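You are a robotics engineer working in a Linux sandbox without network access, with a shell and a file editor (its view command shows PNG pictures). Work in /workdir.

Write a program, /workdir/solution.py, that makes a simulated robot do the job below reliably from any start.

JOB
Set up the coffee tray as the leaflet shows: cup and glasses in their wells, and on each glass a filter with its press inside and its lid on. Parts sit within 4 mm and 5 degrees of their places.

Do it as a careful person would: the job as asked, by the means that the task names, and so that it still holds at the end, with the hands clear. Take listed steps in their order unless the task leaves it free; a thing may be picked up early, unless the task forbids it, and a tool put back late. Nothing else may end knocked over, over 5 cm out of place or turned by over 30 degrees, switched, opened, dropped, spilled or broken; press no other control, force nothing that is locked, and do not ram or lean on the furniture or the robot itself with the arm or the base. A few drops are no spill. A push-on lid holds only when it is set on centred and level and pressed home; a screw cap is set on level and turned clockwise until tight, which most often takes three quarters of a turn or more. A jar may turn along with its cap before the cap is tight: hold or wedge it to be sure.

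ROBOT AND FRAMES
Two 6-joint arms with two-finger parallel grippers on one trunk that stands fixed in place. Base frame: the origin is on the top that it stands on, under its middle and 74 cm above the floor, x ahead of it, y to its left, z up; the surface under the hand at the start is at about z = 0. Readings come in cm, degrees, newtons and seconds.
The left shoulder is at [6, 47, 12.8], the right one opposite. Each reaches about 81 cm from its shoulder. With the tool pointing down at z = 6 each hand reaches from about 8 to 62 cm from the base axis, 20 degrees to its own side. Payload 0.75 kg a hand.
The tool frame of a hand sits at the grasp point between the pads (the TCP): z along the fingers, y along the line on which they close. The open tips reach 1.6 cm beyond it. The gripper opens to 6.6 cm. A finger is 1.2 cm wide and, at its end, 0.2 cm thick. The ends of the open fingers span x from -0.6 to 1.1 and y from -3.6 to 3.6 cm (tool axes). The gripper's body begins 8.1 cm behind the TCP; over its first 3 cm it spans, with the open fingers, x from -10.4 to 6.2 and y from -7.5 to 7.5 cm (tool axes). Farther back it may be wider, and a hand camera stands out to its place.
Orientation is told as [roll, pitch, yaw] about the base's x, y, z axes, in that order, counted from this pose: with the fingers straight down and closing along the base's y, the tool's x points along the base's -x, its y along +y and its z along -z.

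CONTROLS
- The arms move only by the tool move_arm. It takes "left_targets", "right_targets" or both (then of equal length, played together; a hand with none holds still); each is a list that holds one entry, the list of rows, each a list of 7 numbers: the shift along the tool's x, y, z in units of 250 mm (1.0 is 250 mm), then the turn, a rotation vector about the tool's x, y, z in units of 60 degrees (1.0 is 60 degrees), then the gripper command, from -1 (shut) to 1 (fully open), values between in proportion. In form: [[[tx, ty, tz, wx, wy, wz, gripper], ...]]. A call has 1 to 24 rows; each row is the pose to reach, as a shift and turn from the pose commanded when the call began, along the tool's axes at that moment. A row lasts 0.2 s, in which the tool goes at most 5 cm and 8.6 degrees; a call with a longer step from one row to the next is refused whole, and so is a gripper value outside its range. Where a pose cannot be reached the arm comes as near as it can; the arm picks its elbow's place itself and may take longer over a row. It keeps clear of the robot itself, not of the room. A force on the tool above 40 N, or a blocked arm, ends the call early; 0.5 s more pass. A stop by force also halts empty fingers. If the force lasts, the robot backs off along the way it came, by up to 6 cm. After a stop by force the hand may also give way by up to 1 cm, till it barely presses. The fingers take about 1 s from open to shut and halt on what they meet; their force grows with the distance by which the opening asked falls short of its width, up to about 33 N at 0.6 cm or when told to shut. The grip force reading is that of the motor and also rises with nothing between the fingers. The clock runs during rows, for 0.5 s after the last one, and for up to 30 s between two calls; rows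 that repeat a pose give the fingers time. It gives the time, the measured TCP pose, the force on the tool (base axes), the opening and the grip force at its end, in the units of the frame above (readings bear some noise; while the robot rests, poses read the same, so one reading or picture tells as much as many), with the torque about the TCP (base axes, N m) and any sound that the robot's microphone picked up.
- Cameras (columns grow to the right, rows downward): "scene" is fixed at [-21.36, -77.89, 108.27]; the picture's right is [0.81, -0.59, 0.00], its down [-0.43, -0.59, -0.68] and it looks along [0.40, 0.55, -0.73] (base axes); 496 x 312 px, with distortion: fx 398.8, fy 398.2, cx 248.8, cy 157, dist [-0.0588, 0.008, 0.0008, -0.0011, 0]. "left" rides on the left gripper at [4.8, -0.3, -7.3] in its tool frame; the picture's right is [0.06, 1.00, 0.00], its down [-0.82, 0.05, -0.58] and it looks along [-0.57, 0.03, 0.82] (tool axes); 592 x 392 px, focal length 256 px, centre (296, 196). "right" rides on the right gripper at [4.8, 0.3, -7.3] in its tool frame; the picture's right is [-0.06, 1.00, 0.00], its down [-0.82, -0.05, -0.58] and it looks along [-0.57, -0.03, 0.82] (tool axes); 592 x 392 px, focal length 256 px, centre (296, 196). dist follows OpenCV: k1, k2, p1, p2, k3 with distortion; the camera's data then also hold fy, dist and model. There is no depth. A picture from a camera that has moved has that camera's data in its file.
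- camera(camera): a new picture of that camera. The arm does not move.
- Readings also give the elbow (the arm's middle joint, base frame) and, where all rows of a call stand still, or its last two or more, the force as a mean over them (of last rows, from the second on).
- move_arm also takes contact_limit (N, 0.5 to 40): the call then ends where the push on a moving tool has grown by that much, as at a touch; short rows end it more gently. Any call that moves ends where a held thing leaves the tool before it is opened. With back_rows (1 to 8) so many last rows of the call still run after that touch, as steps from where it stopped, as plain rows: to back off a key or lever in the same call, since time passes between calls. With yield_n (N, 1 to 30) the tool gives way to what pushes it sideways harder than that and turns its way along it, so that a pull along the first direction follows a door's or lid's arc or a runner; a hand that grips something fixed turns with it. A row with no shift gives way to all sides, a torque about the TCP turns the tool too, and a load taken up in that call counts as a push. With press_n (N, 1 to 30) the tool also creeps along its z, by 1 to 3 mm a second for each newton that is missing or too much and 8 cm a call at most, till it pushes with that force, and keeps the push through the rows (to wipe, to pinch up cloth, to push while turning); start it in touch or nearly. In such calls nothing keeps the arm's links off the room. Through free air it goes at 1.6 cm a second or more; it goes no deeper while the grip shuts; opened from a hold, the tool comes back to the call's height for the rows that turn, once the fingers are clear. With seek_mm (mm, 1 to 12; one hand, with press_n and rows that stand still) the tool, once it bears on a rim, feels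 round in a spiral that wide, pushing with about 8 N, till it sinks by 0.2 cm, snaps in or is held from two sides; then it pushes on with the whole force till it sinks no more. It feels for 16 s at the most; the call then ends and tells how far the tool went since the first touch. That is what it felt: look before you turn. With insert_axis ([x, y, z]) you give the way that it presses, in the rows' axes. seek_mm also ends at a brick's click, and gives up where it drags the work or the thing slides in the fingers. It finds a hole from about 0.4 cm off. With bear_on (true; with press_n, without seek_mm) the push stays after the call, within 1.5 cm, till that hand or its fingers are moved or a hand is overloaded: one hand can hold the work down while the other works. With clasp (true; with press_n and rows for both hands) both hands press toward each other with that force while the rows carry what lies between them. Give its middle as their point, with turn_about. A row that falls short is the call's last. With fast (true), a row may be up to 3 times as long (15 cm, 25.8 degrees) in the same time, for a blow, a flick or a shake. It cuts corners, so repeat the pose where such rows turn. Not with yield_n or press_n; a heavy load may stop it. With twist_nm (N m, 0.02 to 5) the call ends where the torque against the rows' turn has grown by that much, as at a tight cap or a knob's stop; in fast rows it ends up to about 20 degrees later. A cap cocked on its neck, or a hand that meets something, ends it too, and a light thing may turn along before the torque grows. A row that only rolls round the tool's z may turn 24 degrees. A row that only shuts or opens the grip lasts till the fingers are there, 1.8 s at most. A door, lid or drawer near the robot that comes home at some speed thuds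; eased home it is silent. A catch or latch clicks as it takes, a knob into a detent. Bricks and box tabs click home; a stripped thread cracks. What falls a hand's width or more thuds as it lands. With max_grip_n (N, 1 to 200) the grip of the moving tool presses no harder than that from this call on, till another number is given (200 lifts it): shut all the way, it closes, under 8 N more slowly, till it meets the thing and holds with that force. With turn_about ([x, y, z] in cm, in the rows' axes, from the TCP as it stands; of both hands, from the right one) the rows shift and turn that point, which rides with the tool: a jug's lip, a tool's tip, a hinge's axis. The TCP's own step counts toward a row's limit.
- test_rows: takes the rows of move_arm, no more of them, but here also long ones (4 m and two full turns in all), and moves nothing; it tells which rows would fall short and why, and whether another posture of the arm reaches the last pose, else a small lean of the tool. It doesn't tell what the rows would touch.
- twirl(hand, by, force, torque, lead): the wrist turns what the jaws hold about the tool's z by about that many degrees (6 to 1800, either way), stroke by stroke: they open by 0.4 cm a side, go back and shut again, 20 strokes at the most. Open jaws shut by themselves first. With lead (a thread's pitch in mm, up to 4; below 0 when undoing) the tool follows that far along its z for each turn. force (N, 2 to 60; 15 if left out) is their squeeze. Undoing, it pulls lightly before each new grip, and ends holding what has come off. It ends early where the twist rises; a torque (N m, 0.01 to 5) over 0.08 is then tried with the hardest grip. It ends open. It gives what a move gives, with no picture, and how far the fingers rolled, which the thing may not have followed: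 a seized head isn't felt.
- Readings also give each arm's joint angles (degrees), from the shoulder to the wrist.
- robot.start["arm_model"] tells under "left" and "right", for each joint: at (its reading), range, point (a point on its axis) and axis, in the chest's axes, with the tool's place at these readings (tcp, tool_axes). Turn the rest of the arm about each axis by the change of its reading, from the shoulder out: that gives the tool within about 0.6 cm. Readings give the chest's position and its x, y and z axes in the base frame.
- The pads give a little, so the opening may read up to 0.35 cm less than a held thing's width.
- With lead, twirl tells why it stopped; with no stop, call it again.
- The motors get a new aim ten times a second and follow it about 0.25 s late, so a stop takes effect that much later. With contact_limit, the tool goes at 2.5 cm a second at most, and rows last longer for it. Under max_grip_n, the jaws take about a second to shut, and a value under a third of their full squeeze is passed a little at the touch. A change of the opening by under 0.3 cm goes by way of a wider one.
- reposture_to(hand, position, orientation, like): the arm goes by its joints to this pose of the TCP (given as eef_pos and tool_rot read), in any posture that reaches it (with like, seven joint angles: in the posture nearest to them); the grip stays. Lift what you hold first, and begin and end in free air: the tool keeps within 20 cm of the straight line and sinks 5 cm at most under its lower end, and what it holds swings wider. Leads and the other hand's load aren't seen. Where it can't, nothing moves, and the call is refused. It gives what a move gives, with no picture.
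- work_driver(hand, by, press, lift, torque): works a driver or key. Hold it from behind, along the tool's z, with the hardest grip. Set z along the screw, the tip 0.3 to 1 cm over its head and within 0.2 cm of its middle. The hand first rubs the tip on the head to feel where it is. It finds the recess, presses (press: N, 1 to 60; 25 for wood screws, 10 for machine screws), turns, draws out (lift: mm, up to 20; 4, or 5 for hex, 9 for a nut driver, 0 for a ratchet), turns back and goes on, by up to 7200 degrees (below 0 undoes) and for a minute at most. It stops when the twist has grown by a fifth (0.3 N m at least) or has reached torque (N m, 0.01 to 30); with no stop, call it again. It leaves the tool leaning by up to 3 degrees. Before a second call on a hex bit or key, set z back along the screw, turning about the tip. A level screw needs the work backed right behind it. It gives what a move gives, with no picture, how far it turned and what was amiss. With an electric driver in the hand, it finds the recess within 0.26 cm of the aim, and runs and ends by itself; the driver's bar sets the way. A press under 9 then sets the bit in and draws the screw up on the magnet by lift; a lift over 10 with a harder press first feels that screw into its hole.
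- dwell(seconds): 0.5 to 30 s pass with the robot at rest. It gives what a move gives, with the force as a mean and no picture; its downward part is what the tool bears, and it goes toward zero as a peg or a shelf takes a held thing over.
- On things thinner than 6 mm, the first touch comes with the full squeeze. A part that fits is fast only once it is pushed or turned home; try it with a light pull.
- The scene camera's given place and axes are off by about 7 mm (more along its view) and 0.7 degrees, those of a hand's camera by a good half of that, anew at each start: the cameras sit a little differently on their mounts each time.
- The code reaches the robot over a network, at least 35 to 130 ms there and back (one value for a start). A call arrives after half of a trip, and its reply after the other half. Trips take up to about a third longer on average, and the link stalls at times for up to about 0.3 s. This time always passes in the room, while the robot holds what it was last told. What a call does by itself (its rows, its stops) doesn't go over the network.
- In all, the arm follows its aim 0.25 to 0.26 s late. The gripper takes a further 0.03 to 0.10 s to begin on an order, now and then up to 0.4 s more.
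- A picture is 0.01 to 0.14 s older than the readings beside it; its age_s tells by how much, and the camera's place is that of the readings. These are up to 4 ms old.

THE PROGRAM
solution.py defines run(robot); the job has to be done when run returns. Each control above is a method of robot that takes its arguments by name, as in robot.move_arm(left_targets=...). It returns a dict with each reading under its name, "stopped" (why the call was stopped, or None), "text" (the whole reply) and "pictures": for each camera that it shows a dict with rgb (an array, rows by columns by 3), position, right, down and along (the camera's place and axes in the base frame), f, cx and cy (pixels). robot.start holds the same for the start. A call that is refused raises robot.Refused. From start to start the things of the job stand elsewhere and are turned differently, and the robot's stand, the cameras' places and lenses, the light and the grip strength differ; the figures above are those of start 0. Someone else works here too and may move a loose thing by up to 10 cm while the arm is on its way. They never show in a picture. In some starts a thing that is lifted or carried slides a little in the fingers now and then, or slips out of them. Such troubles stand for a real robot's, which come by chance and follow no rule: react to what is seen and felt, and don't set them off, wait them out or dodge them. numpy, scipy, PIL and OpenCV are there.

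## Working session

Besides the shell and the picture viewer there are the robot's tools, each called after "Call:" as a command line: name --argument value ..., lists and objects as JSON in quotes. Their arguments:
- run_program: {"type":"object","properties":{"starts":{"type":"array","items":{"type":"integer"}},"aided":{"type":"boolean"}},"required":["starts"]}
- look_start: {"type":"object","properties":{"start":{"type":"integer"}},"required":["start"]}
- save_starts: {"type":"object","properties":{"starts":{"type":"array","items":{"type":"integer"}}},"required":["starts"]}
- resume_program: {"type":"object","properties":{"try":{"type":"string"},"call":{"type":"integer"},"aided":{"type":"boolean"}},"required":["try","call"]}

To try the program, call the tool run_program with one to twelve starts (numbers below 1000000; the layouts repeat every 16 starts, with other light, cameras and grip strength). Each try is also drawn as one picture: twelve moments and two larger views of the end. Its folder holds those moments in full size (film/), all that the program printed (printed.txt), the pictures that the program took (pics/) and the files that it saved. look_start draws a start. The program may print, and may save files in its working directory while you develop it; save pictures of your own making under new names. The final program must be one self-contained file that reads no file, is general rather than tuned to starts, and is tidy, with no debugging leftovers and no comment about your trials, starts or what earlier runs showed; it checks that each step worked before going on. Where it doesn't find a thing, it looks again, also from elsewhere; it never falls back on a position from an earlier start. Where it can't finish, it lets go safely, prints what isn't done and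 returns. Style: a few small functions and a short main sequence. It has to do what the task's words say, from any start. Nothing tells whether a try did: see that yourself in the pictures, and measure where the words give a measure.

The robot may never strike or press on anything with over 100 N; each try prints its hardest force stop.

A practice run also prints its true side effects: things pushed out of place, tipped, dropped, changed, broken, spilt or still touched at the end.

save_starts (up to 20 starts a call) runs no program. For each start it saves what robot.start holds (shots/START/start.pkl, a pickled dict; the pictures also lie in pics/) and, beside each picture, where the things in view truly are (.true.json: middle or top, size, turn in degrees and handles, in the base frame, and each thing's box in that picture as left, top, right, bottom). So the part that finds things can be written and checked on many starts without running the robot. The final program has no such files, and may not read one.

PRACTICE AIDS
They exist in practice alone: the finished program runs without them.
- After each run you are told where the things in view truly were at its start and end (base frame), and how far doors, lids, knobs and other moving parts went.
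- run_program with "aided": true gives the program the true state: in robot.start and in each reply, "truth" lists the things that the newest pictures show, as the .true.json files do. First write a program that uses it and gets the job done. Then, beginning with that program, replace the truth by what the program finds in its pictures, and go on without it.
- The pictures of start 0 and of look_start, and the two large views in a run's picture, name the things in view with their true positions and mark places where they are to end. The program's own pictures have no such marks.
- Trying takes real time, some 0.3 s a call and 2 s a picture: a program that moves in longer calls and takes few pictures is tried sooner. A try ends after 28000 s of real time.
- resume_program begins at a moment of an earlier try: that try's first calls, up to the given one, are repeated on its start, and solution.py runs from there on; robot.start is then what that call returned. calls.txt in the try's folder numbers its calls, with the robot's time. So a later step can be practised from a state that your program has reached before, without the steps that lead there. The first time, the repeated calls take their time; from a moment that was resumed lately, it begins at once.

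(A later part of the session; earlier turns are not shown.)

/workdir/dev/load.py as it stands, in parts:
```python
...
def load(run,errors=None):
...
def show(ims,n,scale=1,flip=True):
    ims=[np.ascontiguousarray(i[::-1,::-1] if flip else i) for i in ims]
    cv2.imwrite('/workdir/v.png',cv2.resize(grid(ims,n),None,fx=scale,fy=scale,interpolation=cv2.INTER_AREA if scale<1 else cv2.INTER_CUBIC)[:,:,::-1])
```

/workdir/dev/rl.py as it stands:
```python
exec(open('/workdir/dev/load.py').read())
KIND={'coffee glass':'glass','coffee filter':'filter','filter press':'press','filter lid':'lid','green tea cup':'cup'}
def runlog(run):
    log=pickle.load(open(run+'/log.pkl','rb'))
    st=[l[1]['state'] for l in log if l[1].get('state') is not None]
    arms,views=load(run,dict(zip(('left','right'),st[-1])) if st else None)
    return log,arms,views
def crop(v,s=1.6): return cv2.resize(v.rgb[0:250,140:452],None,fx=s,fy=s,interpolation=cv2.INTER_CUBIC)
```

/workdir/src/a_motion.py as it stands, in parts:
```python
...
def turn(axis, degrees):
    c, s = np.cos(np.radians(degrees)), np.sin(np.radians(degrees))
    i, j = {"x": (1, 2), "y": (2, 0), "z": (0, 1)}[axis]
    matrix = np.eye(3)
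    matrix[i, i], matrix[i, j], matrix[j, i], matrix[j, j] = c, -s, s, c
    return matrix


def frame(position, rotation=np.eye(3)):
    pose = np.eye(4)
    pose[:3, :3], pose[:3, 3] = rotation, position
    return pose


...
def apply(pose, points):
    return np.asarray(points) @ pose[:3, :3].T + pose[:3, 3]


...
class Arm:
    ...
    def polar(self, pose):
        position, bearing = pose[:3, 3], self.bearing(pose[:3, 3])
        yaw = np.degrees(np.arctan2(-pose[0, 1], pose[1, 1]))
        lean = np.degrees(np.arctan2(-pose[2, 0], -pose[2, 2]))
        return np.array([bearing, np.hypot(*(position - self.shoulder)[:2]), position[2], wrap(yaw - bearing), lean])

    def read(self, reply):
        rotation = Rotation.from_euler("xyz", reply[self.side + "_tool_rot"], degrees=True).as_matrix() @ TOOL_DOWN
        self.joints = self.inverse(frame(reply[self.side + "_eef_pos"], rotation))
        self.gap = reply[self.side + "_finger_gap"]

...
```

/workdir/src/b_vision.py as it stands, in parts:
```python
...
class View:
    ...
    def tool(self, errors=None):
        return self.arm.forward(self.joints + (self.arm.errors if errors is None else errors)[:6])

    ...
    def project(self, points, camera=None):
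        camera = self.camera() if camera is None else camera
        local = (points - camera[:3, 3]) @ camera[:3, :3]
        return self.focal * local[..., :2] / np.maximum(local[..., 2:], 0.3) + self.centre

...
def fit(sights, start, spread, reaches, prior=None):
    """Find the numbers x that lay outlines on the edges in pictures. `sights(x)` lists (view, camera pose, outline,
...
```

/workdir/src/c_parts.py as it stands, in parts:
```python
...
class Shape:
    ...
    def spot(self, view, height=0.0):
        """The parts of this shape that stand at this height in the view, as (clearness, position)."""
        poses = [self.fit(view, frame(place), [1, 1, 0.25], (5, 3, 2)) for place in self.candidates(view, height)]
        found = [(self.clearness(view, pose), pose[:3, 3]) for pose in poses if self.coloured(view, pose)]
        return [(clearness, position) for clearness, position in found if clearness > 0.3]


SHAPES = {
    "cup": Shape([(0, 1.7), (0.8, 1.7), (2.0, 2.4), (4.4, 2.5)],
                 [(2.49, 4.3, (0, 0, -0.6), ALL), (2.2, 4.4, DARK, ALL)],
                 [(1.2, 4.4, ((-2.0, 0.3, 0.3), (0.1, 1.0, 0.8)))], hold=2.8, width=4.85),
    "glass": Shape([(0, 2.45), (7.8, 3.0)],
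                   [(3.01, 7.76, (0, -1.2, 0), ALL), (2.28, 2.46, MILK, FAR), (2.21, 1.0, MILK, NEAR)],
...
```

```bash
cd /workdir && python3 dev/ev.py 012 | cut -c1-150; grep -A22 "glass left" runs/012_start2/notes.txt | head -24 | cut -c1-90; cat > dev/tr.py <<'E'
exec(open('/workdir/dev/rl.py').read())
def trace_run(run,a,b,name):
    log=pickle.load(open(run+'/log.pkl','rb'))
    for i,(n,kw,o) in list(enumerate(log))[a:b]:
        if n=='move_arm':
            s='left' if 'left_targets' in kw else 'right'; r=np.array(kw[s+'_targets'][0])
            print(i,'%.1f'%o['time'],s[0],len(r),'cmd',r[-1,:3]*25,'tcp',np.array(o[s+'_eef_pos']),'gap',o[s+'_finger_gap'],'grip',o[s+'_grasp_force'],'F',o[s+'_force'],o['stopped'] or '',[(k,v) for k,v in o.items() if 'sound' in k or 'out of' in k] or '')
        else: print(i,kw['tag'],[(t['centre'],t['tilt'],t['foot_top_z'][0]) for t in o['truth'] if name in t['name']])
if __name__=='__main__': trace_run('runs/'+sys.argv[1],int(sys.argv[2]),int(sys.argv[3]),sys.argv[4])
E
grep -n -B12 -m1 SETBACK runs/012_start8/notes.txt | cut -c1-90
```

```text
012_start0 9 c0.6 g1.4 g0.7 f2.0 f0.9 p2.0 p0.5 l2.6 l1.7 | 122 SETBACK the glass is not where it was
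012_start1 3 c1.5 g0.1 g8.1(dz1.1 t6) | 148 SETBACK the glass did not go into its place
012_start2 3 c10.5(dz2.2 t3) c0.7 g14.2(dz1.4 t1) | 131 SETBACK the glass did not go into its place
012_start3 3 c13.5(dz3.9 t1) c1.4 g14.9(dz1.2 t3) | 131 SETBACK the glass did not go into its place
012_start4 2 c1.3 g13.6(dz0.8 t1) | 128 SETBACK the glass did not go into its place
012_start5 3 c2.5 g0.5 g9.5(dz1.4 t4) | 152 SETBACK the glass did not go into its place
012_start6 3 c1.1 g0.5 g14.4(dz1.0 t6) | 151 SETBACK the glass did not go into its place; 245 SETBACK the glass did not go into its place
012_start8 1 c1.2 | 93 SETBACK the glass slipped out of the fingers; 135 SETBACK a glass was not found; 173 SETBACK a glass was not found; 211 SETBACK
86 glass left 8 0 0 2.28 None
92   pin glass [-0.02  0.04  0.01] 0.73
94   pin glass [ 0.06 -0.    0.02] 0.56
94   miss [0.06 0.   0.04]
97   held [-0.05 -0.03  0.09 -0.2  -0.54  0.  ] 0.4 5.62
100   held [-0.23 -0.02  0.16 -0.16 -0.54 -0.  ] 0.37 5.62
100   tray [ 0.06 -0.01  0.01  0.05] 39 43
103   held [-0.28 -0.04  0.14 -0.09  1.38  0.  ] 0.41 5.62
105   held [-0.61 -0.02  0.18 -0.    4.16 -0.  ] 0.43 5.62
105   down [-0.15  0.24  1.11]
108   held [ 0.01 -0.01  0.01 -0.04 -0.14  0.  ] 0.46 5.62
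108   down [ 0.09 -0.35  0.98]
111   held [ 0.07  0.   -0.01 -0.04 -0.4  -0.  ] 0.47 5.62
111   tray [-0.02 -0.01  0.05  0.05] 46 50
114   held [-0.01 -0.01 -0.   -0.07  0.03 -0.  ] 0.44 5.62
116   held [-0.86  0.01  0.19  0.07  5.56  0.  ] 0.47 5.59
116   down [-0.15  0.27  1.16]
119   held [ 0.23 -0.   -0.01 -0.07 -1.76 -0.  ] 0.46 5.59
119   down [ 0.36 -0.7   1.39]
122   held [-0.    0.01 -0.    0.09  0.39 -0.  ] 0.47 5.59
122   tray [ 0.02 -0.01  0.    0.05] 46 48
125   held [-0.01 -0.02  0.01 -0.04  0.05 -0.  ] 0.41 5.59
127   held [-0.58  0.05  0.06  0.18  3.42  0.  ] 0.49 5.59
4-71   miss [-0.1   0.   -0.03]
5-74   held [ 0.08 -0.    0.   -0.26 -1.29  0.  ] 0.84 4.75
6-76   held [-0.   -0.   -0.   -0.17 -0.02  0.  ] 0.81 4.75
7-76   tray [-0.09 -0.   -0.23 -0.15] 81 82
8-79   held [ 0.01 -0.01  0.01 -0.12 -0.18  0.  ] 0.81 4.75
9-81   held [-0.01 -0.01  0.02 -0.09  0.15 -0.  ] 0.81 4.75
10-81   down [0.02 0.07 0.13]
11-85   pin cup [-0.05  0.07  0.2 ] 0.93
12-85 glass right 0 0 0 1.89 None
13-89   pin glass [ 0.02  0.03 -0.03] 0.83
14-91   pin glass [-0.01 -0.06  0.05] 0.67
15-91   miss [-0.13  0.02  0.07]
16:93 SETBACK the glass slipped out of the fingers
```

```bash
cd /workdir && python3 dev/tr.py 012_start2 93 109 glass | cut -c1-170; python3 dev/tr.py 012_start8 88 96 glass | cut -c1-250; cat > /tmp/a.py <<'E'
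exec(open('dev/rl.py').read())
log,arms,views=runlog('runs/012_start2')
vs=[v for v in views if v.call in (93,96,99,102,104,107)]
print([v.tag for v in vs])
show([cv2.resize(v.rgb[0:320,100:492],None,fx=1.4,fy=1.4,interpolation=cv2.INTER_CUBIC) for v in vs],3)
E
python3 /tmp/a.py
```

```text
93 around glass [([46.2, 14.3, 3.9], 0, 0.0), ([44.5, -26.3, 3.9], 0, 0.0)]
94 148.9 l 3 cmd [-0. -0. -0.] tcp [ 46.19  14.5    6.36] gap 5.62 grip 23.8 F [-2.7, 2.3, 2.0]  
95 151.0 l 8 cmd [-0.96 -0.14 -6.11] tcp [ 46.    14.53  10.46] gap 5.62 grip 24.0 F [1.4, -0.5, -4.9]  
96 lifted glass [([45.9, 14.5, 8.0], 2, 4.0), ([44.5, -26.3, 3.9], 0, 0.0)]
97 155.1 l 17 cmd [  4.12 -32.15  -3.37] tcp [21.77 -6.99 15.52] gap 5.62 grip 23.8 F [-0.1, -1.3, 1.3]  
98 156.3 l 3 cmd [ 0.91  0.01  4.76] tcp [21.94 -6.9  10.9 ] gap 5.62 grip 23.6 F [0.7, -1.1, 1.3]  
99 peek glass [([22.0, -7.0, 8.8], 1, 4.8), ([44.5, -26.3, 3.9], 0, 0.0)]
100 157.9 l 5 cmd [-0.79  7.93  0.2 ] tcp [29.47 -4.45 10.11] gap 5.62 grip 23.8 F [-5.9, 10.5, -4.3]  
101 160.3 l 9 cmd [ 0.03  0.08  1.49] tcp [29.58 -4.78  9.21] gap 5.62 grip 24.2 F [1.1, -0.9, 1.4]  
102 over glass [([29.6, -4.8, 7.0], 0, 3.1), ([44.5, -26.3, 3.9], 0, 0.0)]
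103 162.8 l 9 cmd [ 0.47  0.15  2.56] tcp [29.73 -4.86  7.66] gap 5.62 grip 23.4 F [1.0, 0.0, 13.9]  
104 down glass [([29.6, -4.8, 5.6], 3, 1.4), ([44.5, -26.3, 3.9], 0, 0.0)]
105 164.5 l 5 cmd [-0.59 -0.05 -3.24] tcp [29.54 -4.44  8.86] gap 5.62 grip 22.9 F [-2.4, 7.1, -3.7]  
106 166.8 l 9 cmd [-0.06  0.11  2.38] tcp [29.81 -5.01  7.6 ] gap 5.62 grip 23.2 F [1.6, -3.4, 5.3]  
107 down glass [([29.7, -5.2, 5.5], 1, 1.5), ([44.5, -26.3, 3.9], 0, 0.0)]
108 168.7 l 5 cmd [-0.82 -0.04 -3.19] tcp [29.65 -4.77  9.25] gap 5.62 grip 23.3 F [-1.8, 3.4, -3.3]  
88 ready glass [([51.0, 31.4, 3.9], 0, 0.0), ([6.9, -10.6, 3.9], 0, 0.0)]
89 142.0 r 13 cmd [-0.23 -0.31  4.46] tcp [  7.92 -12.03   6.48] gap 6.57 grip 0.0 F [-0.8, 0.3, 2.6]  
90 around glass [([51.0, 31.4, 3.9], 0, 0.0), ([6.9, -10.6, 3.9], 0, 0.0)]
91 143.6 r 3 cmd [ 0.  0.  0.] tcp [  7.87 -12.06   6.45] gap 5.61 grip 26.5 F [0.5, 0.0, 6.7]  
92 146.3 r 8 cmd [ 0.47  0.45 -6.15] tcp [  7.71 -12.38  11.57] gap 0.92 grip 0.1 F [0.3, 0.9, -4.2]  
93 147.7 r 3 cmd [-0. -0.  0.] tcp [  7.75 -12.39  11.62] gap 1.91 grip 0.1 F [0.8, 2.7, -3.0]  
94 149.5 r 6 cmd [ 0.41  0.28 -3.96] tcp [  7.7  -12.37  15.45] gap 1.91 grip 0.0 F [0.0, 1.5, -4.0]  
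95 153.5 r 17 cmd [ 30.37 -24.19 -11.01] tcp [ 29.14 -44.35  27.45] gap 6.57 grip 0.0 F [1.2, 0.1, -2.8]  
['around glass', 'lifted glass', 'peek glass', 'over glass', 'down glass', 'down glass']
```

View /workdir/v.png

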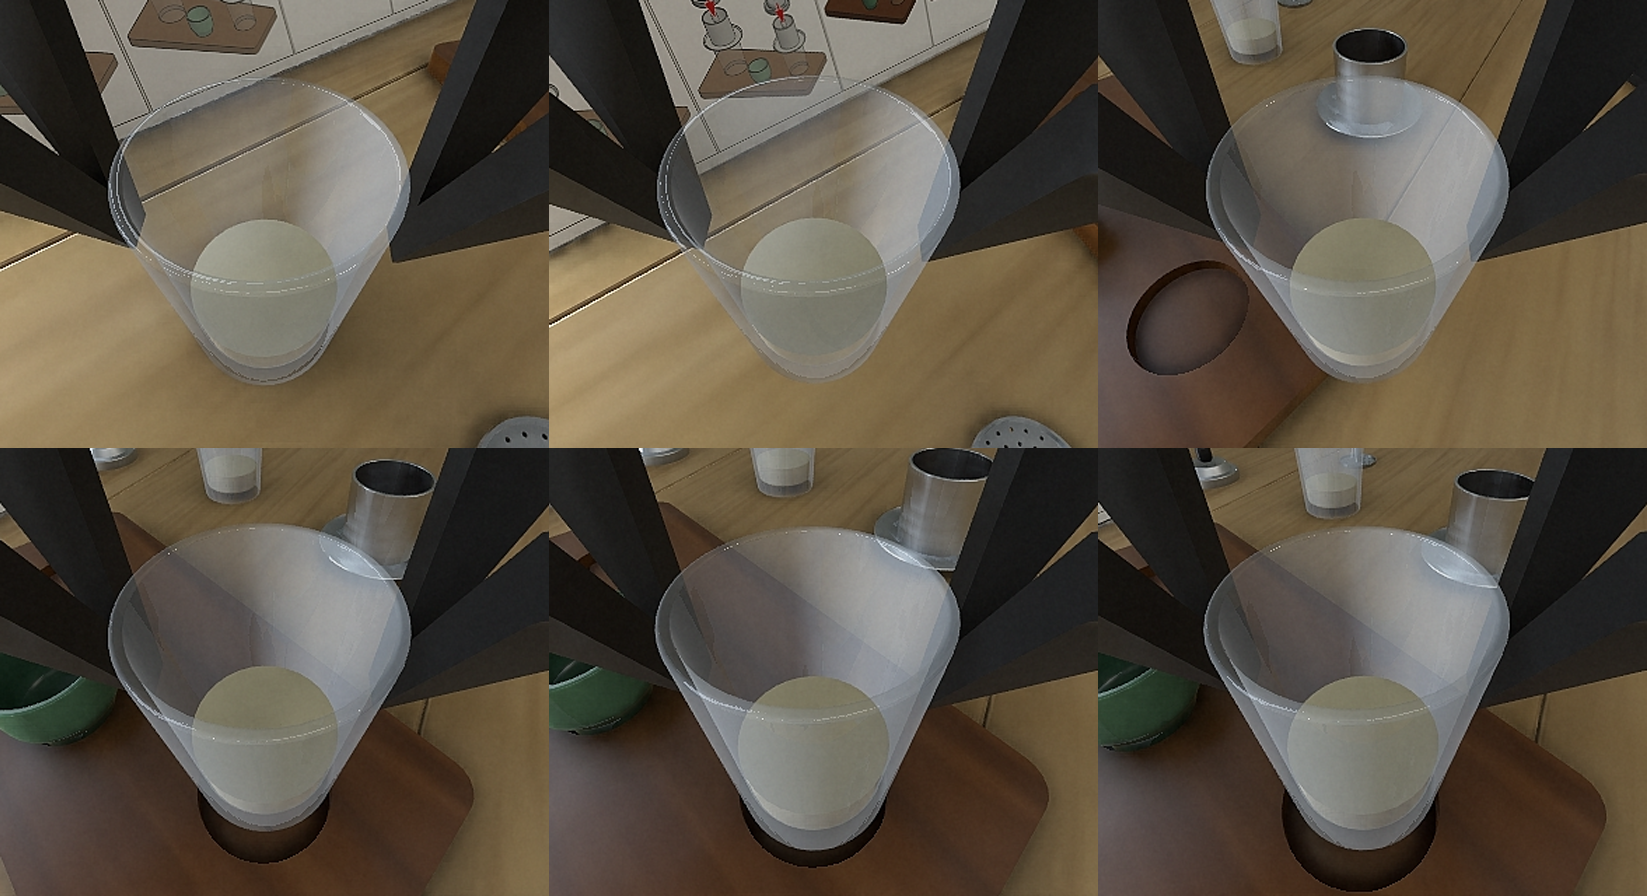

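```bash
cd /workdir && cat > dev/ih.py <<'E'
exec(open('/workdir/dev/rl.py').read())
def episodes(runs,kind):
    """(run, reference pose in tool frame, views while held)"""
    out=[]
    for r in runs:
        log,arms,views=runlog(r); vs=[v for v in views if v.tag.endswith(' '+kind)]
        for i,v in enumerate(vs):
            if v.tag.startswith('ready'):
                t=min([t for t in v.truth if KIND.get(t['name'])==kind],key=lambda t:np.hypot(*(t['centre'][:2]-v.tool()[:2,3])))
                S=SHAPES[kind]; c=[p for _,p in S.spot(v) if np.hypot(*(p[:2]-t['centre'][:2]))<2.5]
                if not c: continue
                P=S.fit(v,frame(c[0]),[1,1,.25],(3,2,2)); j=i+1
                while j+1<len(vs) and vs[j+1].tag.startswith('around'): j+=1
                if j>=len(vs) or not vs[j].tag.startswith('around'): continue
                yaw=v.arm.polar(vs[j].tool()); held=np.linalg.inv(vs[j].tool())@frame(P[:3,3],turn('z',yaw[0]+yaw[3]))
                k=j+1
                while k<len(vs) and vs[k].tag.split()[0] in('lifted','peek','over'): k+=1
                out.append((r[-2:],held,vs[j:k]))
    return out
E
cat > /tmp/a.py <<'E'
exec(open('dev/ih.py').read())
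E=episodes(sorted(glob.glob('runs/012_*')),'glass'); rows=[]
for n,held,vs in E[::2][:6]:
  for v in vs[1::2]:
    h=held.copy(); h[1,3]=0; P=v.tool()@h; row=[]
    for r,z in ((3.0,7.78),(2.28,2.46),(2.21,1.0),(2.45,0)):
        a,d=np.meshgrid(np.radians(np.arange(-180,180,.75)),np.arange(.45,-.45,-.01))
        im=cv2.remap(v.rgb,v.project(apply(P,np.dstack([(r+d)*np.cos(a),(r+d)*np.sin(a),z+0*a]))).astype(np.float32),None,cv2.INTER_CUBIC)
        im=np.clip(im*1.4,0,255).astype(np.uint8); im[45,::8]=(255,0,0); im[:,0]=0; im[0]=0; row.append(im)
    rows.append(np.hstack(row))
show(rows,1,1,False)
E
python3 /tmp/a.py
```

```text
(no output)
```

View /workdir/v.png

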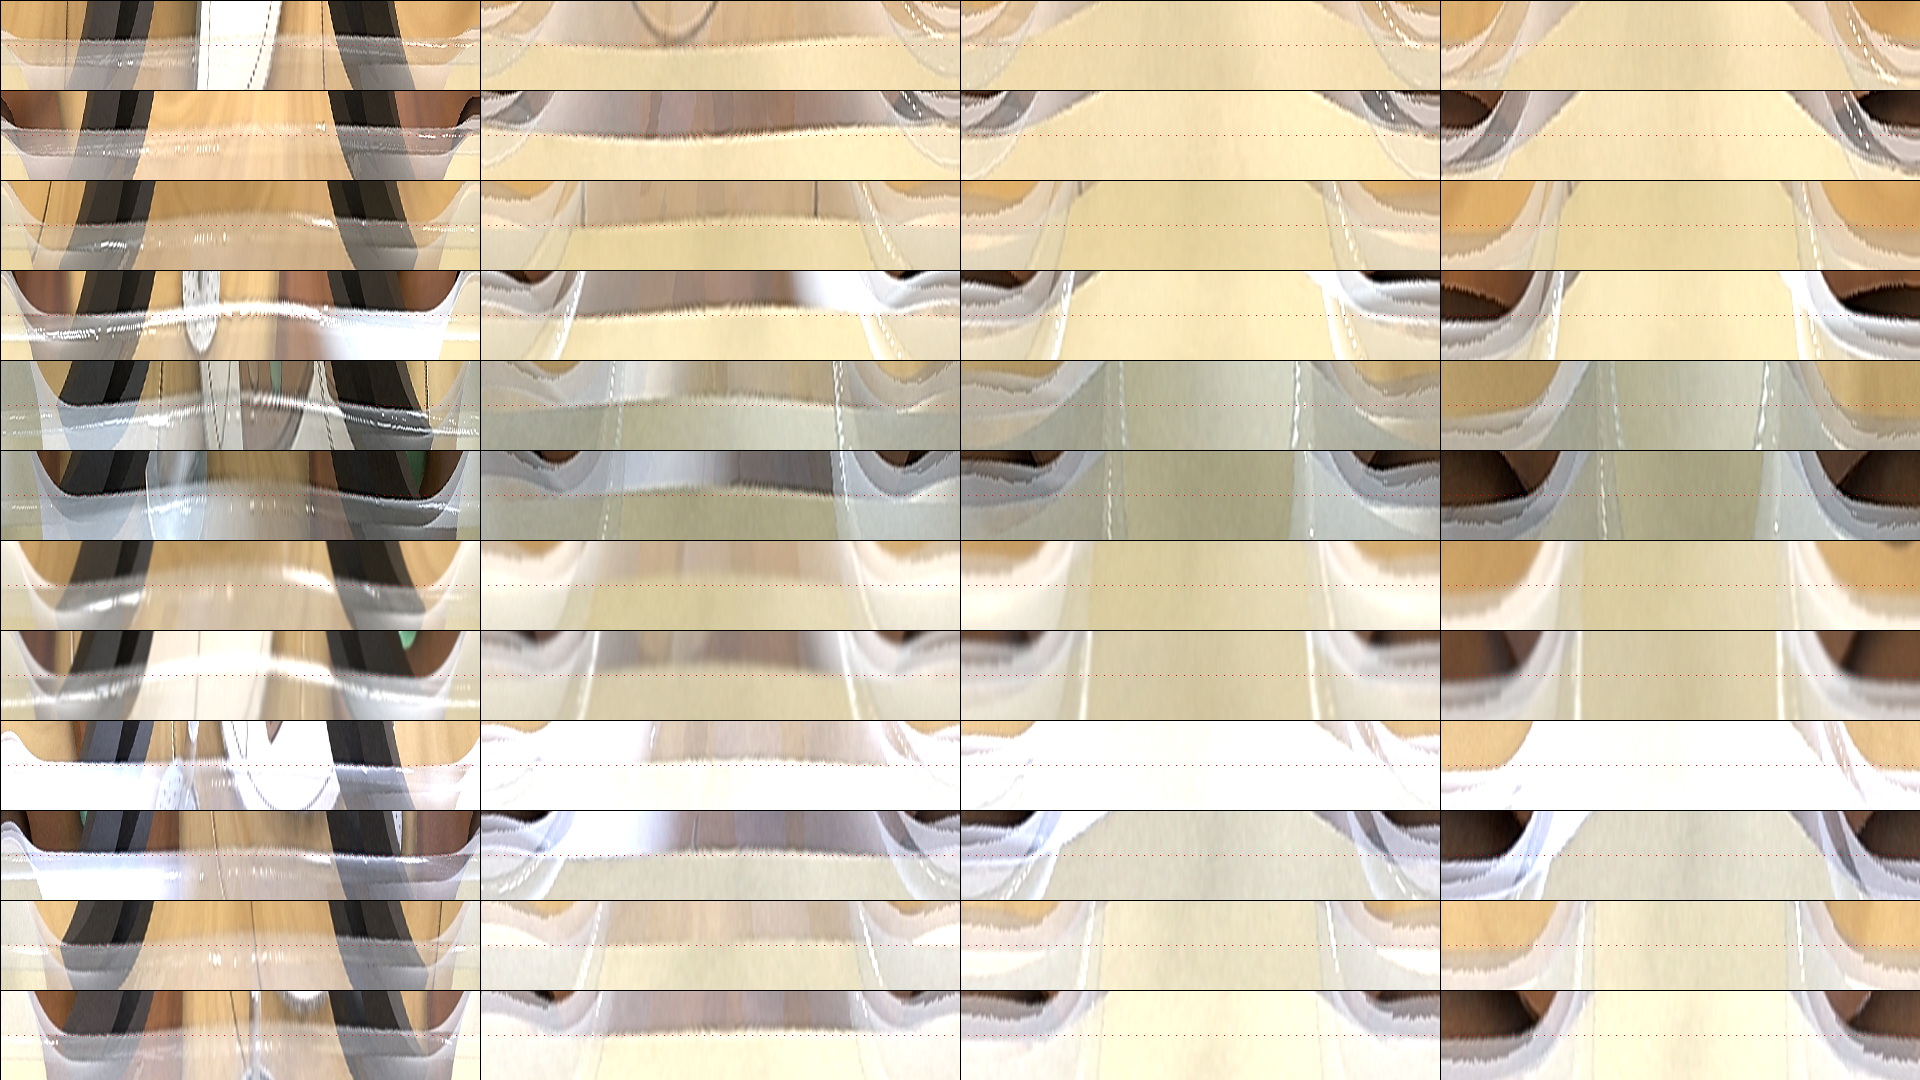

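```bash
cd /workdir && ls && wc -l src/*.py && cat src/a_motion.py src/b_vision.py
```

```text
build.sh
dev
m_left.png
m_right.png
m_scene.png
pics
runs
shots
solution.py
src
start0
v.png
  182 src/a_motion.py
  128 src/b_vision.py
  134 src/c_parts.py
  103 src/d_tray.py
  140 src/e_room.py
   94 src/f_survey.py
  179 src/g_handle.py
   51 src/h_main.py
   23 src/rec.py
 1034 total
import copy
from collections import namedtuple

import cv2
import numpy as np
from scipy.optimize import least_squares
from scipy.spatial.transform import Rotation

# ---------------------------------------------------------------- geometry (cm, degrees)

UP = np.array([0.0, 0.0, 1.0])
TOOL_DOWN = np.diag([-1.0, 1.0, -1.0])
WRIST_TO_TOOL = np.array([[0.0, 0.0, 1.0], [0.0, 1.0, 0.0], [-1.0, 0.0, 0.0]])
UPPER_ARM, FOREARM, HAND = np.array([6.0, 0.0, 30.0]), 30.0, 20.0
JOINT_LOW = np.array([-170, -98, 28, -100, 20, -165])     # well inside the limits and off the singular postures
JOINT_HIGH = np.array([170, 68, 172, 100, 122, 165])
OPEN_GAP = 6.6


def turn(axis, degrees):
    c, s = np.cos(np.radians(degrees)), np.sin(np.radians(degrees))
    i, j = {"x": (1, 2), "y": (2, 0), "z": (0, 1)}[axis]
    matrix = np.eye(3)
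    matrix[i, i], matrix[i, j], matrix[j, i], matrix[j, j] = c, -s, s, c
    return matrix


def frame(position, rotation=np.eye(3)):
    pose = np.eye(4)
    pose[:3, :3], pose[:3, 3] = rotation, position
    return pose


def nudge(six):
    """The pose made of a shift and a rotation vector."""
    return frame(six[:3], cv2.Rodrigues(np.radians(six[3:]))[0])


def six_of(pose):
    return np.r_[pose[:3, 3], Rotation.from_matrix(pose[:3, :3]).as_rotvec(degrees=True)]


def apply(pose, points):
    return np.asarray(points) @ pose[:3, :3].T + pose[:3, 3]


def tool_pose(position, yaw, lean=0.0):
    """Fingers closing level, the camera facing `yaw`, the fingertips leaning ahead by `lean`."""
    return frame(position, turn("z", yaw) @ turn("y", -lean) @ TOOL_DOWN)


def heading(yaw):
    return turn("z", yaw)[:, 0]


def wrap(degrees):
    return (degrees + 180) % 360 - 180


# ---------------------------------------------------------------- the arms

class Setback(Exception):
    """A step did not work out."""


class Arm:
    """One arm. All its poses are true poses: the readings put right by the calibration."""

    def __init__(self, robot, side):
        self.robot, self.side, self.sign = robot, side, 1 if side == "right" else -1
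        start = robot.start
        self.shoulder = np.add(start["chest position"], start["arm_model"][side]["point"][1])
        self.errors = np.zeros(12)        # joint offsets, then the camera's shift and turn on its mount
        self.gap_asked = OPEN_GAP
        self.load, self.held = None, None      # the part in the fingers, and its pose in the tool's frame
        self.read(start)
        self.mount = np.linalg.inv(self.forward(self.joints)) @ camera_pose(start["pictures"][side])

    def forward(self, q):
        rotation = turn("z", self.sign * q[0]) @ turn("y", q[1])
        position = self.shoulder + rotation @ UPPER_ARM
        rotation = rotation @ turn("y", q[2] - 90)
        position = position + FOREARM * rotation[:, 0]
        rotation = rotation @ turn("x", self.sign * q[3]) @ turn("y", q[4]) @ turn("x", self.sign * q[5])
        return frame(position + HAND * rotation[:, 0], rotation @ WRIST_TO_TOOL)

    def inverse(self, pose):
        wrist = pose[:3, 3] - HAND * pose[:3, 2] - self.shoulder
        upper, span = np.linalg.norm(UPPER_ARM), np.linalg.norm(wrist)
        cosines = [(span ** 2 - upper ** 2 - FOREARM ** 2) / (2 * upper * FOREARM),
                   (span ** 2 + upper ** 2 - FOREARM ** 2) / (2 * upper * span)]
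        bend, lift = np.degrees(np.arccos(np.clip(cosines, -1, 1)))
        swing, drop, crook = np.degrees(np.arctan2([wrist[1], np.hypot(*wrist[:2]), UPPER_ARM[0]],
                                                   [wrist[0], wrist[2], UPPER_ARM[2]]))
        m = (turn("z", swing) @ turn("y", drop - lift + bend - 90)).T @ pose[:3, :3] @ WRIST_TO_TOOL.T
        roll, pitch, spin = np.degrees(np.arctan2([m[1, 0], np.hypot(*m[1:, 0]), m[0, 1]], [-m[2, 0], m[0, 0], m[0, 2]]))
        return np.array([self.sign * swing, drop - lift - crook, bend + crook, self.sign * roll, pitch, self.sign * spin])

    def joints_for(self, pose):
        return self.inverse(pose) - self.errors[:6]

    def can_reach(self, pose):
        q = self.joints_for(pose)
        return bool(np.all((q > JOINT_LOW) & (q < JOINT_HIGH)))

    @property
    def pose(self):
        return self.forward(self.joints + self.errors[:6])

    def bearing(self, point):
        return np.degrees(np.arctan2(point[1] - self.shoulder[1], point[0] - self.shoulder[0]))

    def station(self, bearing, radius, height, twist=0.0, lean=0.0):
        """A pose given round the shoulder; `twist` is the yaw counted from the bearing."""
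        return tool_pose(np.r_[(self.shoulder + radius * heading(bearing))[:2], height], bearing + twist, lean)

    def polar(self, pose):
        position, bearing = pose[:3, 3], self.bearing(pose[:3, 3])
        yaw = np.degrees(np.arctan2(-pose[0, 1], pose[1, 1]))
        lean = np.degrees(np.arctan2(-pose[2, 0], -pose[2, 2]))
        return np.array([bearing, np.hypot(*(position - self.shoulder)[:2]), position[2], wrap(yaw - bearing), lean])

    def read(self, reply):
        rotation = Rotation.from_euler("xyz", reply[self.side + "_tool_rot"], degrees=True).as_matrix() @ TOOL_DOWN
        self.joints = self.inverse(frame(reply[self.side + "_eef_pos"], rotation))
        self.gap = reply[self.side + "_finger_gap"]

    def play(self, poses):
        """Go through these poses, a row each, or several where the step is long."""
        while poses:
            here, rows = np.linalg.inv(self.forward(self.joints)), [np.zeros(6)]
            while poses and len(rows) < 18:
                step = six_of(here @ self.forward(self.joints_for(poses[0])))
                share = max(np.linalg.norm((step - rows[-1])[:3]) / 4.5, np.linalg.norm((step - rows[-1])[3:]) / 7.8, 1)
                rows.append(rows[-1] + (step - rows[-1]) / share)
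                poses = poses[1:] if share == 1 else poses
            grip = 2 * self.gap_asked / OPEN_GAP - 1
            rows = [[*(row / np.repeat([25, 60], 3)).tolist(), float(grip)] for row in rows[1:]]
            reply = self.robot.move_arm(**{self.side + "_targets": [rows]})
            self.read(reply)
            if self.load and self.gap < self.load.shape.width - 0.6:
                lost, self.load = self.load, None
                raise Setback(f"the {lost.kind} slipped out of the fingers")
            if reply["stopped"]:
                raise Setback(f"the {self.side} arm was stopped: {reply['stopped']}")

    def arc(self, start, goal):
        """Poses along an eased arc round the shoulder, a row apart."""
        a, b = self.polar(start), self.polar(goal)
        travel = np.hypot(np.radians(b[0] - a[0]) * max(a[1], b[1]), np.hypot(*(b - a)[1:3]))
        turning = np.hypot(b[0] + b[3] - a[0] - a[3], b[4] - a[4])
        count = int(max(travel / 3.5, turning / 6.5)) + 3
        speed = np.minimum(1, np.minimum(np.arange(count) + 1, count - np.arange(count)) / 2.5)
        return [self.station(*(a + share * (b - a))) for share in np.cumsum(speed) / speed.sum()]

    def travel(self, *stops):
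        self.play([pose for start, goal in zip((self.pose, *stops), stops) for pose in self.arc(start, goal)])

    def rise(self, height):
        self.play([frame(step * UP) @ self.pose for step in np.linspace(0, height, int(height / 0.8) + 2)[1:]])

    def aside(self, goal):
        return turn("z", self.bearing(goal[:3, 3])) @ [-1.5, -1.5 * self.sign, 1.5]

    def swoop(self, goal, drop=1.5):
        """Come to `goal` from aside and above, the last `drop` straight down. All joints then slide the same
        way each time, so their friction repeats and the miss that one swoop reads is made good by the next."""
        offsets = [drop * UP + share * self.aside(goal) for share in (0.5, 1, 1, 2 / 3, 1 / 3)]
        offsets += [height * UP for height in np.linspace(drop, 0, int(drop / 0.5) + 1)]
        self.play([frame(offset) @ goal for offset in offsets])

    def grip(self, gap):
        self.gap_asked = gap
        self.play([self.pose] * 3)

    def look(self):
        return View(self, self.robot.camera(camera=self.side)["pictures"][self.side])


def camera_pose(picture):
    axes = np.array([picture["right"], picture["down"], picture["along"]], float).T
    return frame(picture["position"], Rotation.from_matrix(axes).as_matrix())


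# ---------------------------------------------------------------- pictures

LIGHT, GREY, GREEN = 0, 1, 2      # the layers of a picture: log brightness, log blue/red, log green/red
EDGE_STRENGTH = 0.05
WIDE = (20, 14, 9, 5, 3, 2, 2)    # how far, in pixels, the rounds of a fit seek edges
FINGER = np.array([[-2.27, 0.61, -4.4], [-0.09, 0.01, 1.6], [0.9, 0.01, 1.59], [0.9, 0.17, 1.59], [1.42, 1.22, -0.91],
                   [-2.8, 0.7, -5.9], [2.2, 4.6, -3.0], [2.2, 4.6, -6.0]])      # corners; y counts from the pad


class View:
    """One picture of a hand camera."""

    def __init__(self, arm, picture):
        self.arm, self.gap = arm, arm.gap
        self.joints = arm.inverse(camera_pose(picture) @ np.linalg.inv(arm.mount))
        self.focal, self.centre = picture["f"], np.array([picture["cx"], picture["cy"]]) - 0.5
        self.rgb = picture["rgb"]
        red, green, blue = np.moveaxis(np.log(cv2.GaussianBlur(picture["rgb"].astype(np.float32), (0, 0), 0.7) + 12), 2, 0)
        self.layers = np.dstack([green, blue - red, green - red])
        self.hidden = np.zeros(red.shape, np.uint8)
        self.hide_fingers()

    def fingers(self):
        return [(FINGER + [0, self.gap / 2, 0]) * [1, side, 1] for side in (1, -1)]

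    def hide_fingers(self):
        self.hidden[:] = 0
        for corners in self.fingers():
            self.hide(apply(self.tool(), corners), 3)

    def tool(self, errors=None):
        return self.arm.forward(self.joints + (self.arm.errors if errors is None else errors)[:6])

    def camera(self, errors=None):
        return self.tool(errors) @ self.arm.mount @ nudge((self.arm.errors if errors is None else errors)[6:])

    def project(self, points, camera=None):
        camera = self.camera() if camera is None else camera
        local = (points - camera[:3, 3]) @ camera[:3, :3]
        return self.focal * local[..., :2] / np.maximum(local[..., 2:], 0.3) + self.centre

    def hide(self, points, margin):
        """Leave out what lies behind the convex body that these points span."""
        hull = cv2.convexHull(np.round(self.project(points)).astype(np.int32))
        cv2.fillConvexPoly(self.hidden, hull, 1)
        cv2.polylines(self.hidden, [hull], True, 1, 2 * margin)

    def sample(self, pixels):
        """The layers at these pixels, and whether each is in plain sight."""
        pixels = pixels.astype(np.float32)
        values = cv2.remap(self.layers, pixels, None, cv2.INTER_LINEAR, borderMode=cv2.BORDER_REPLICATE)
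        return values, cv2.remap(self.hidden, pixels, None, cv2.INTER_NEAREST, borderValue=1) == 0

    def from_above(self, xs, ys, height):
        """The picture laid on the level plane at this height; rows go along y, columns along x."""
        return self.sample(self.project(np.dstack([*np.meshgrid(xs, ys), np.full((len(ys), len(xs)), height)])))

    def table_colour(self):
        values, seen = self.from_above(np.arange(0.0, 60), np.arange(-55.0, 55), 0)
        return np.median(values[seen], axis=0) if seen.any() else np.zeros(3)


# An outline is an array of rows [point, direction, contrast]. The contrast weighs the layers so that their sum
# grows from the left of the direction to its right, which for a ring is from the inside to the outside.

def ring(radius, height, contrast, centre=(0.0, 0.0), count=48):
    angles = np.linspace(0, 2 * np.pi, count, endpoint=False)
    c, s, zero = np.cos(angles), np.sin(angles), np.zeros(count)
    return np.c_[centre[0] + radius * c, centre[1] + radius * s, zero + height, -s, c, zero, np.tile(contrast, (count, 1))]


def line(start, end, contrast, count):
    along = np.subtract(end, start) / np.linalg.norm(np.subtract(end, start))
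    return np.c_[np.linspace(start, end, count), np.tile([*along, *contrast], (count, 1))]


def placed(outline, pose):
    return np.c_[apply(pose, outline[:, :3]), outline[:, 3:6] @ pose[:3, :3].T, outline[:, 6:]]


def trace(view, camera, outline):
    """The outline's pixels and its normals in the picture."""
    pixels = view.project(outline[:, :3], camera)
    along = view.project(outline[:, :3] + 0.01 * outline[:, 3:6], camera) - pixels
    return pixels, along[:, ::-1] * [-1, 1] / (np.linalg.norm(along, axis=1, keepdims=True) + 1e-9)


def find_edges(view, camera, outline, reach):
    """For each point of the outline the best edge within `reach` pixels: its pixel, normal, strength and visibility."""
    pixels, normals = trace(view, camera, outline)
    along = normals[:, ::-1] * [1, -1]
    steps = np.arange(-reach - 1.5, reach + 1.6, 0.5)
    lines = pixels[:, None] + steps[:, None] * normals[:, None]
    samples = [view.sample(lines + aside * along[:, None]) for aside in (0, -1.2, 1.2)]
    profile = np.einsum("nsk,nk->ns", sum(values for values, _ in samples) / 3, outline[:, 6:])
    in_sight = samples[0][1]
    rise = np.where(in_sight[:, 4:] & in_sight[:, :-4], profile[:, 4:] - profile[:, :-4], 0)
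    best = 1 + (rise * (1 - 0.4 * (steps[2:-2] / (reach + 0.5)) ** 2))[:, 1:-1].argmax(1)
    before, peak, after = (rise[np.arange(len(rise)), best + k] for k in (-1, 0, 1))
    offset = steps[2:-2][best] + 0.5 * np.clip((after - before) / (2 * np.maximum(2 * peak - before - after, 1e-6)), -1, 1)
    return pixels + offset[:, None] * normals, normals, peak, in_sight[:, len(steps) // 2]


def fit(sights, start, spread, reaches, prior=None):
    """Find the numbers x that lay outlines on the edges in pictures. `sights(x)` lists (view, camera pose, outline,
    which of its points face the camera); `spread` is how far x is expected from `prior`.
    Returns x, the number of points that lie on an edge and the number in sight."""
    x, spread = np.array(start, float), np.array(spread, float)
    prior = x.copy() if prior is None else prior
    for reach in reaches:
        def pixels(x):
            return np.vstack([view.project(outline[:, :3], camera) for view, camera, outline, _ in sights(x)])
        now = sights(x)
        found = [find_edges(view, camera, outline, reach) for view, camera, outline, _ in now]
        edges, normals, strength, seen = (np.concatenate(column) for column in zip(*found))
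        seen &= np.concatenate([facing for *_, facing in now])
        trust = seen * np.clip(strength / EDGE_STRENGTH - 0.5, 0, 1)
        base = pixels(x)
        slopes = np.array([((pixels(x + 1e-3 * unit) - base) * normals).sum(1) for unit in np.diag(spread)]).T * 1e3
        gaps, step = ((edges - base) * normals).sum(1), np.zeros(len(x))
        for scale in np.geomspace(reach, max(0.15 * reach, 0.4), 5):
            weights = trust / (1 + ((gaps - slopes @ step) / scale) ** 2) ** 2 / max(2 * scale, 1.5) ** 2
            step = np.linalg.solve(slopes.T @ (slopes * weights[:, None]) + np.eye(len(x)),
                                   slopes.T @ (weights * gaps) - (x - prior) / spread)
        x = x + step * spread
    return x, int(np.sum((np.abs(gaps - slopes @ step) < 0.8) & (trust > 0.5))), int(seen.sum())
```

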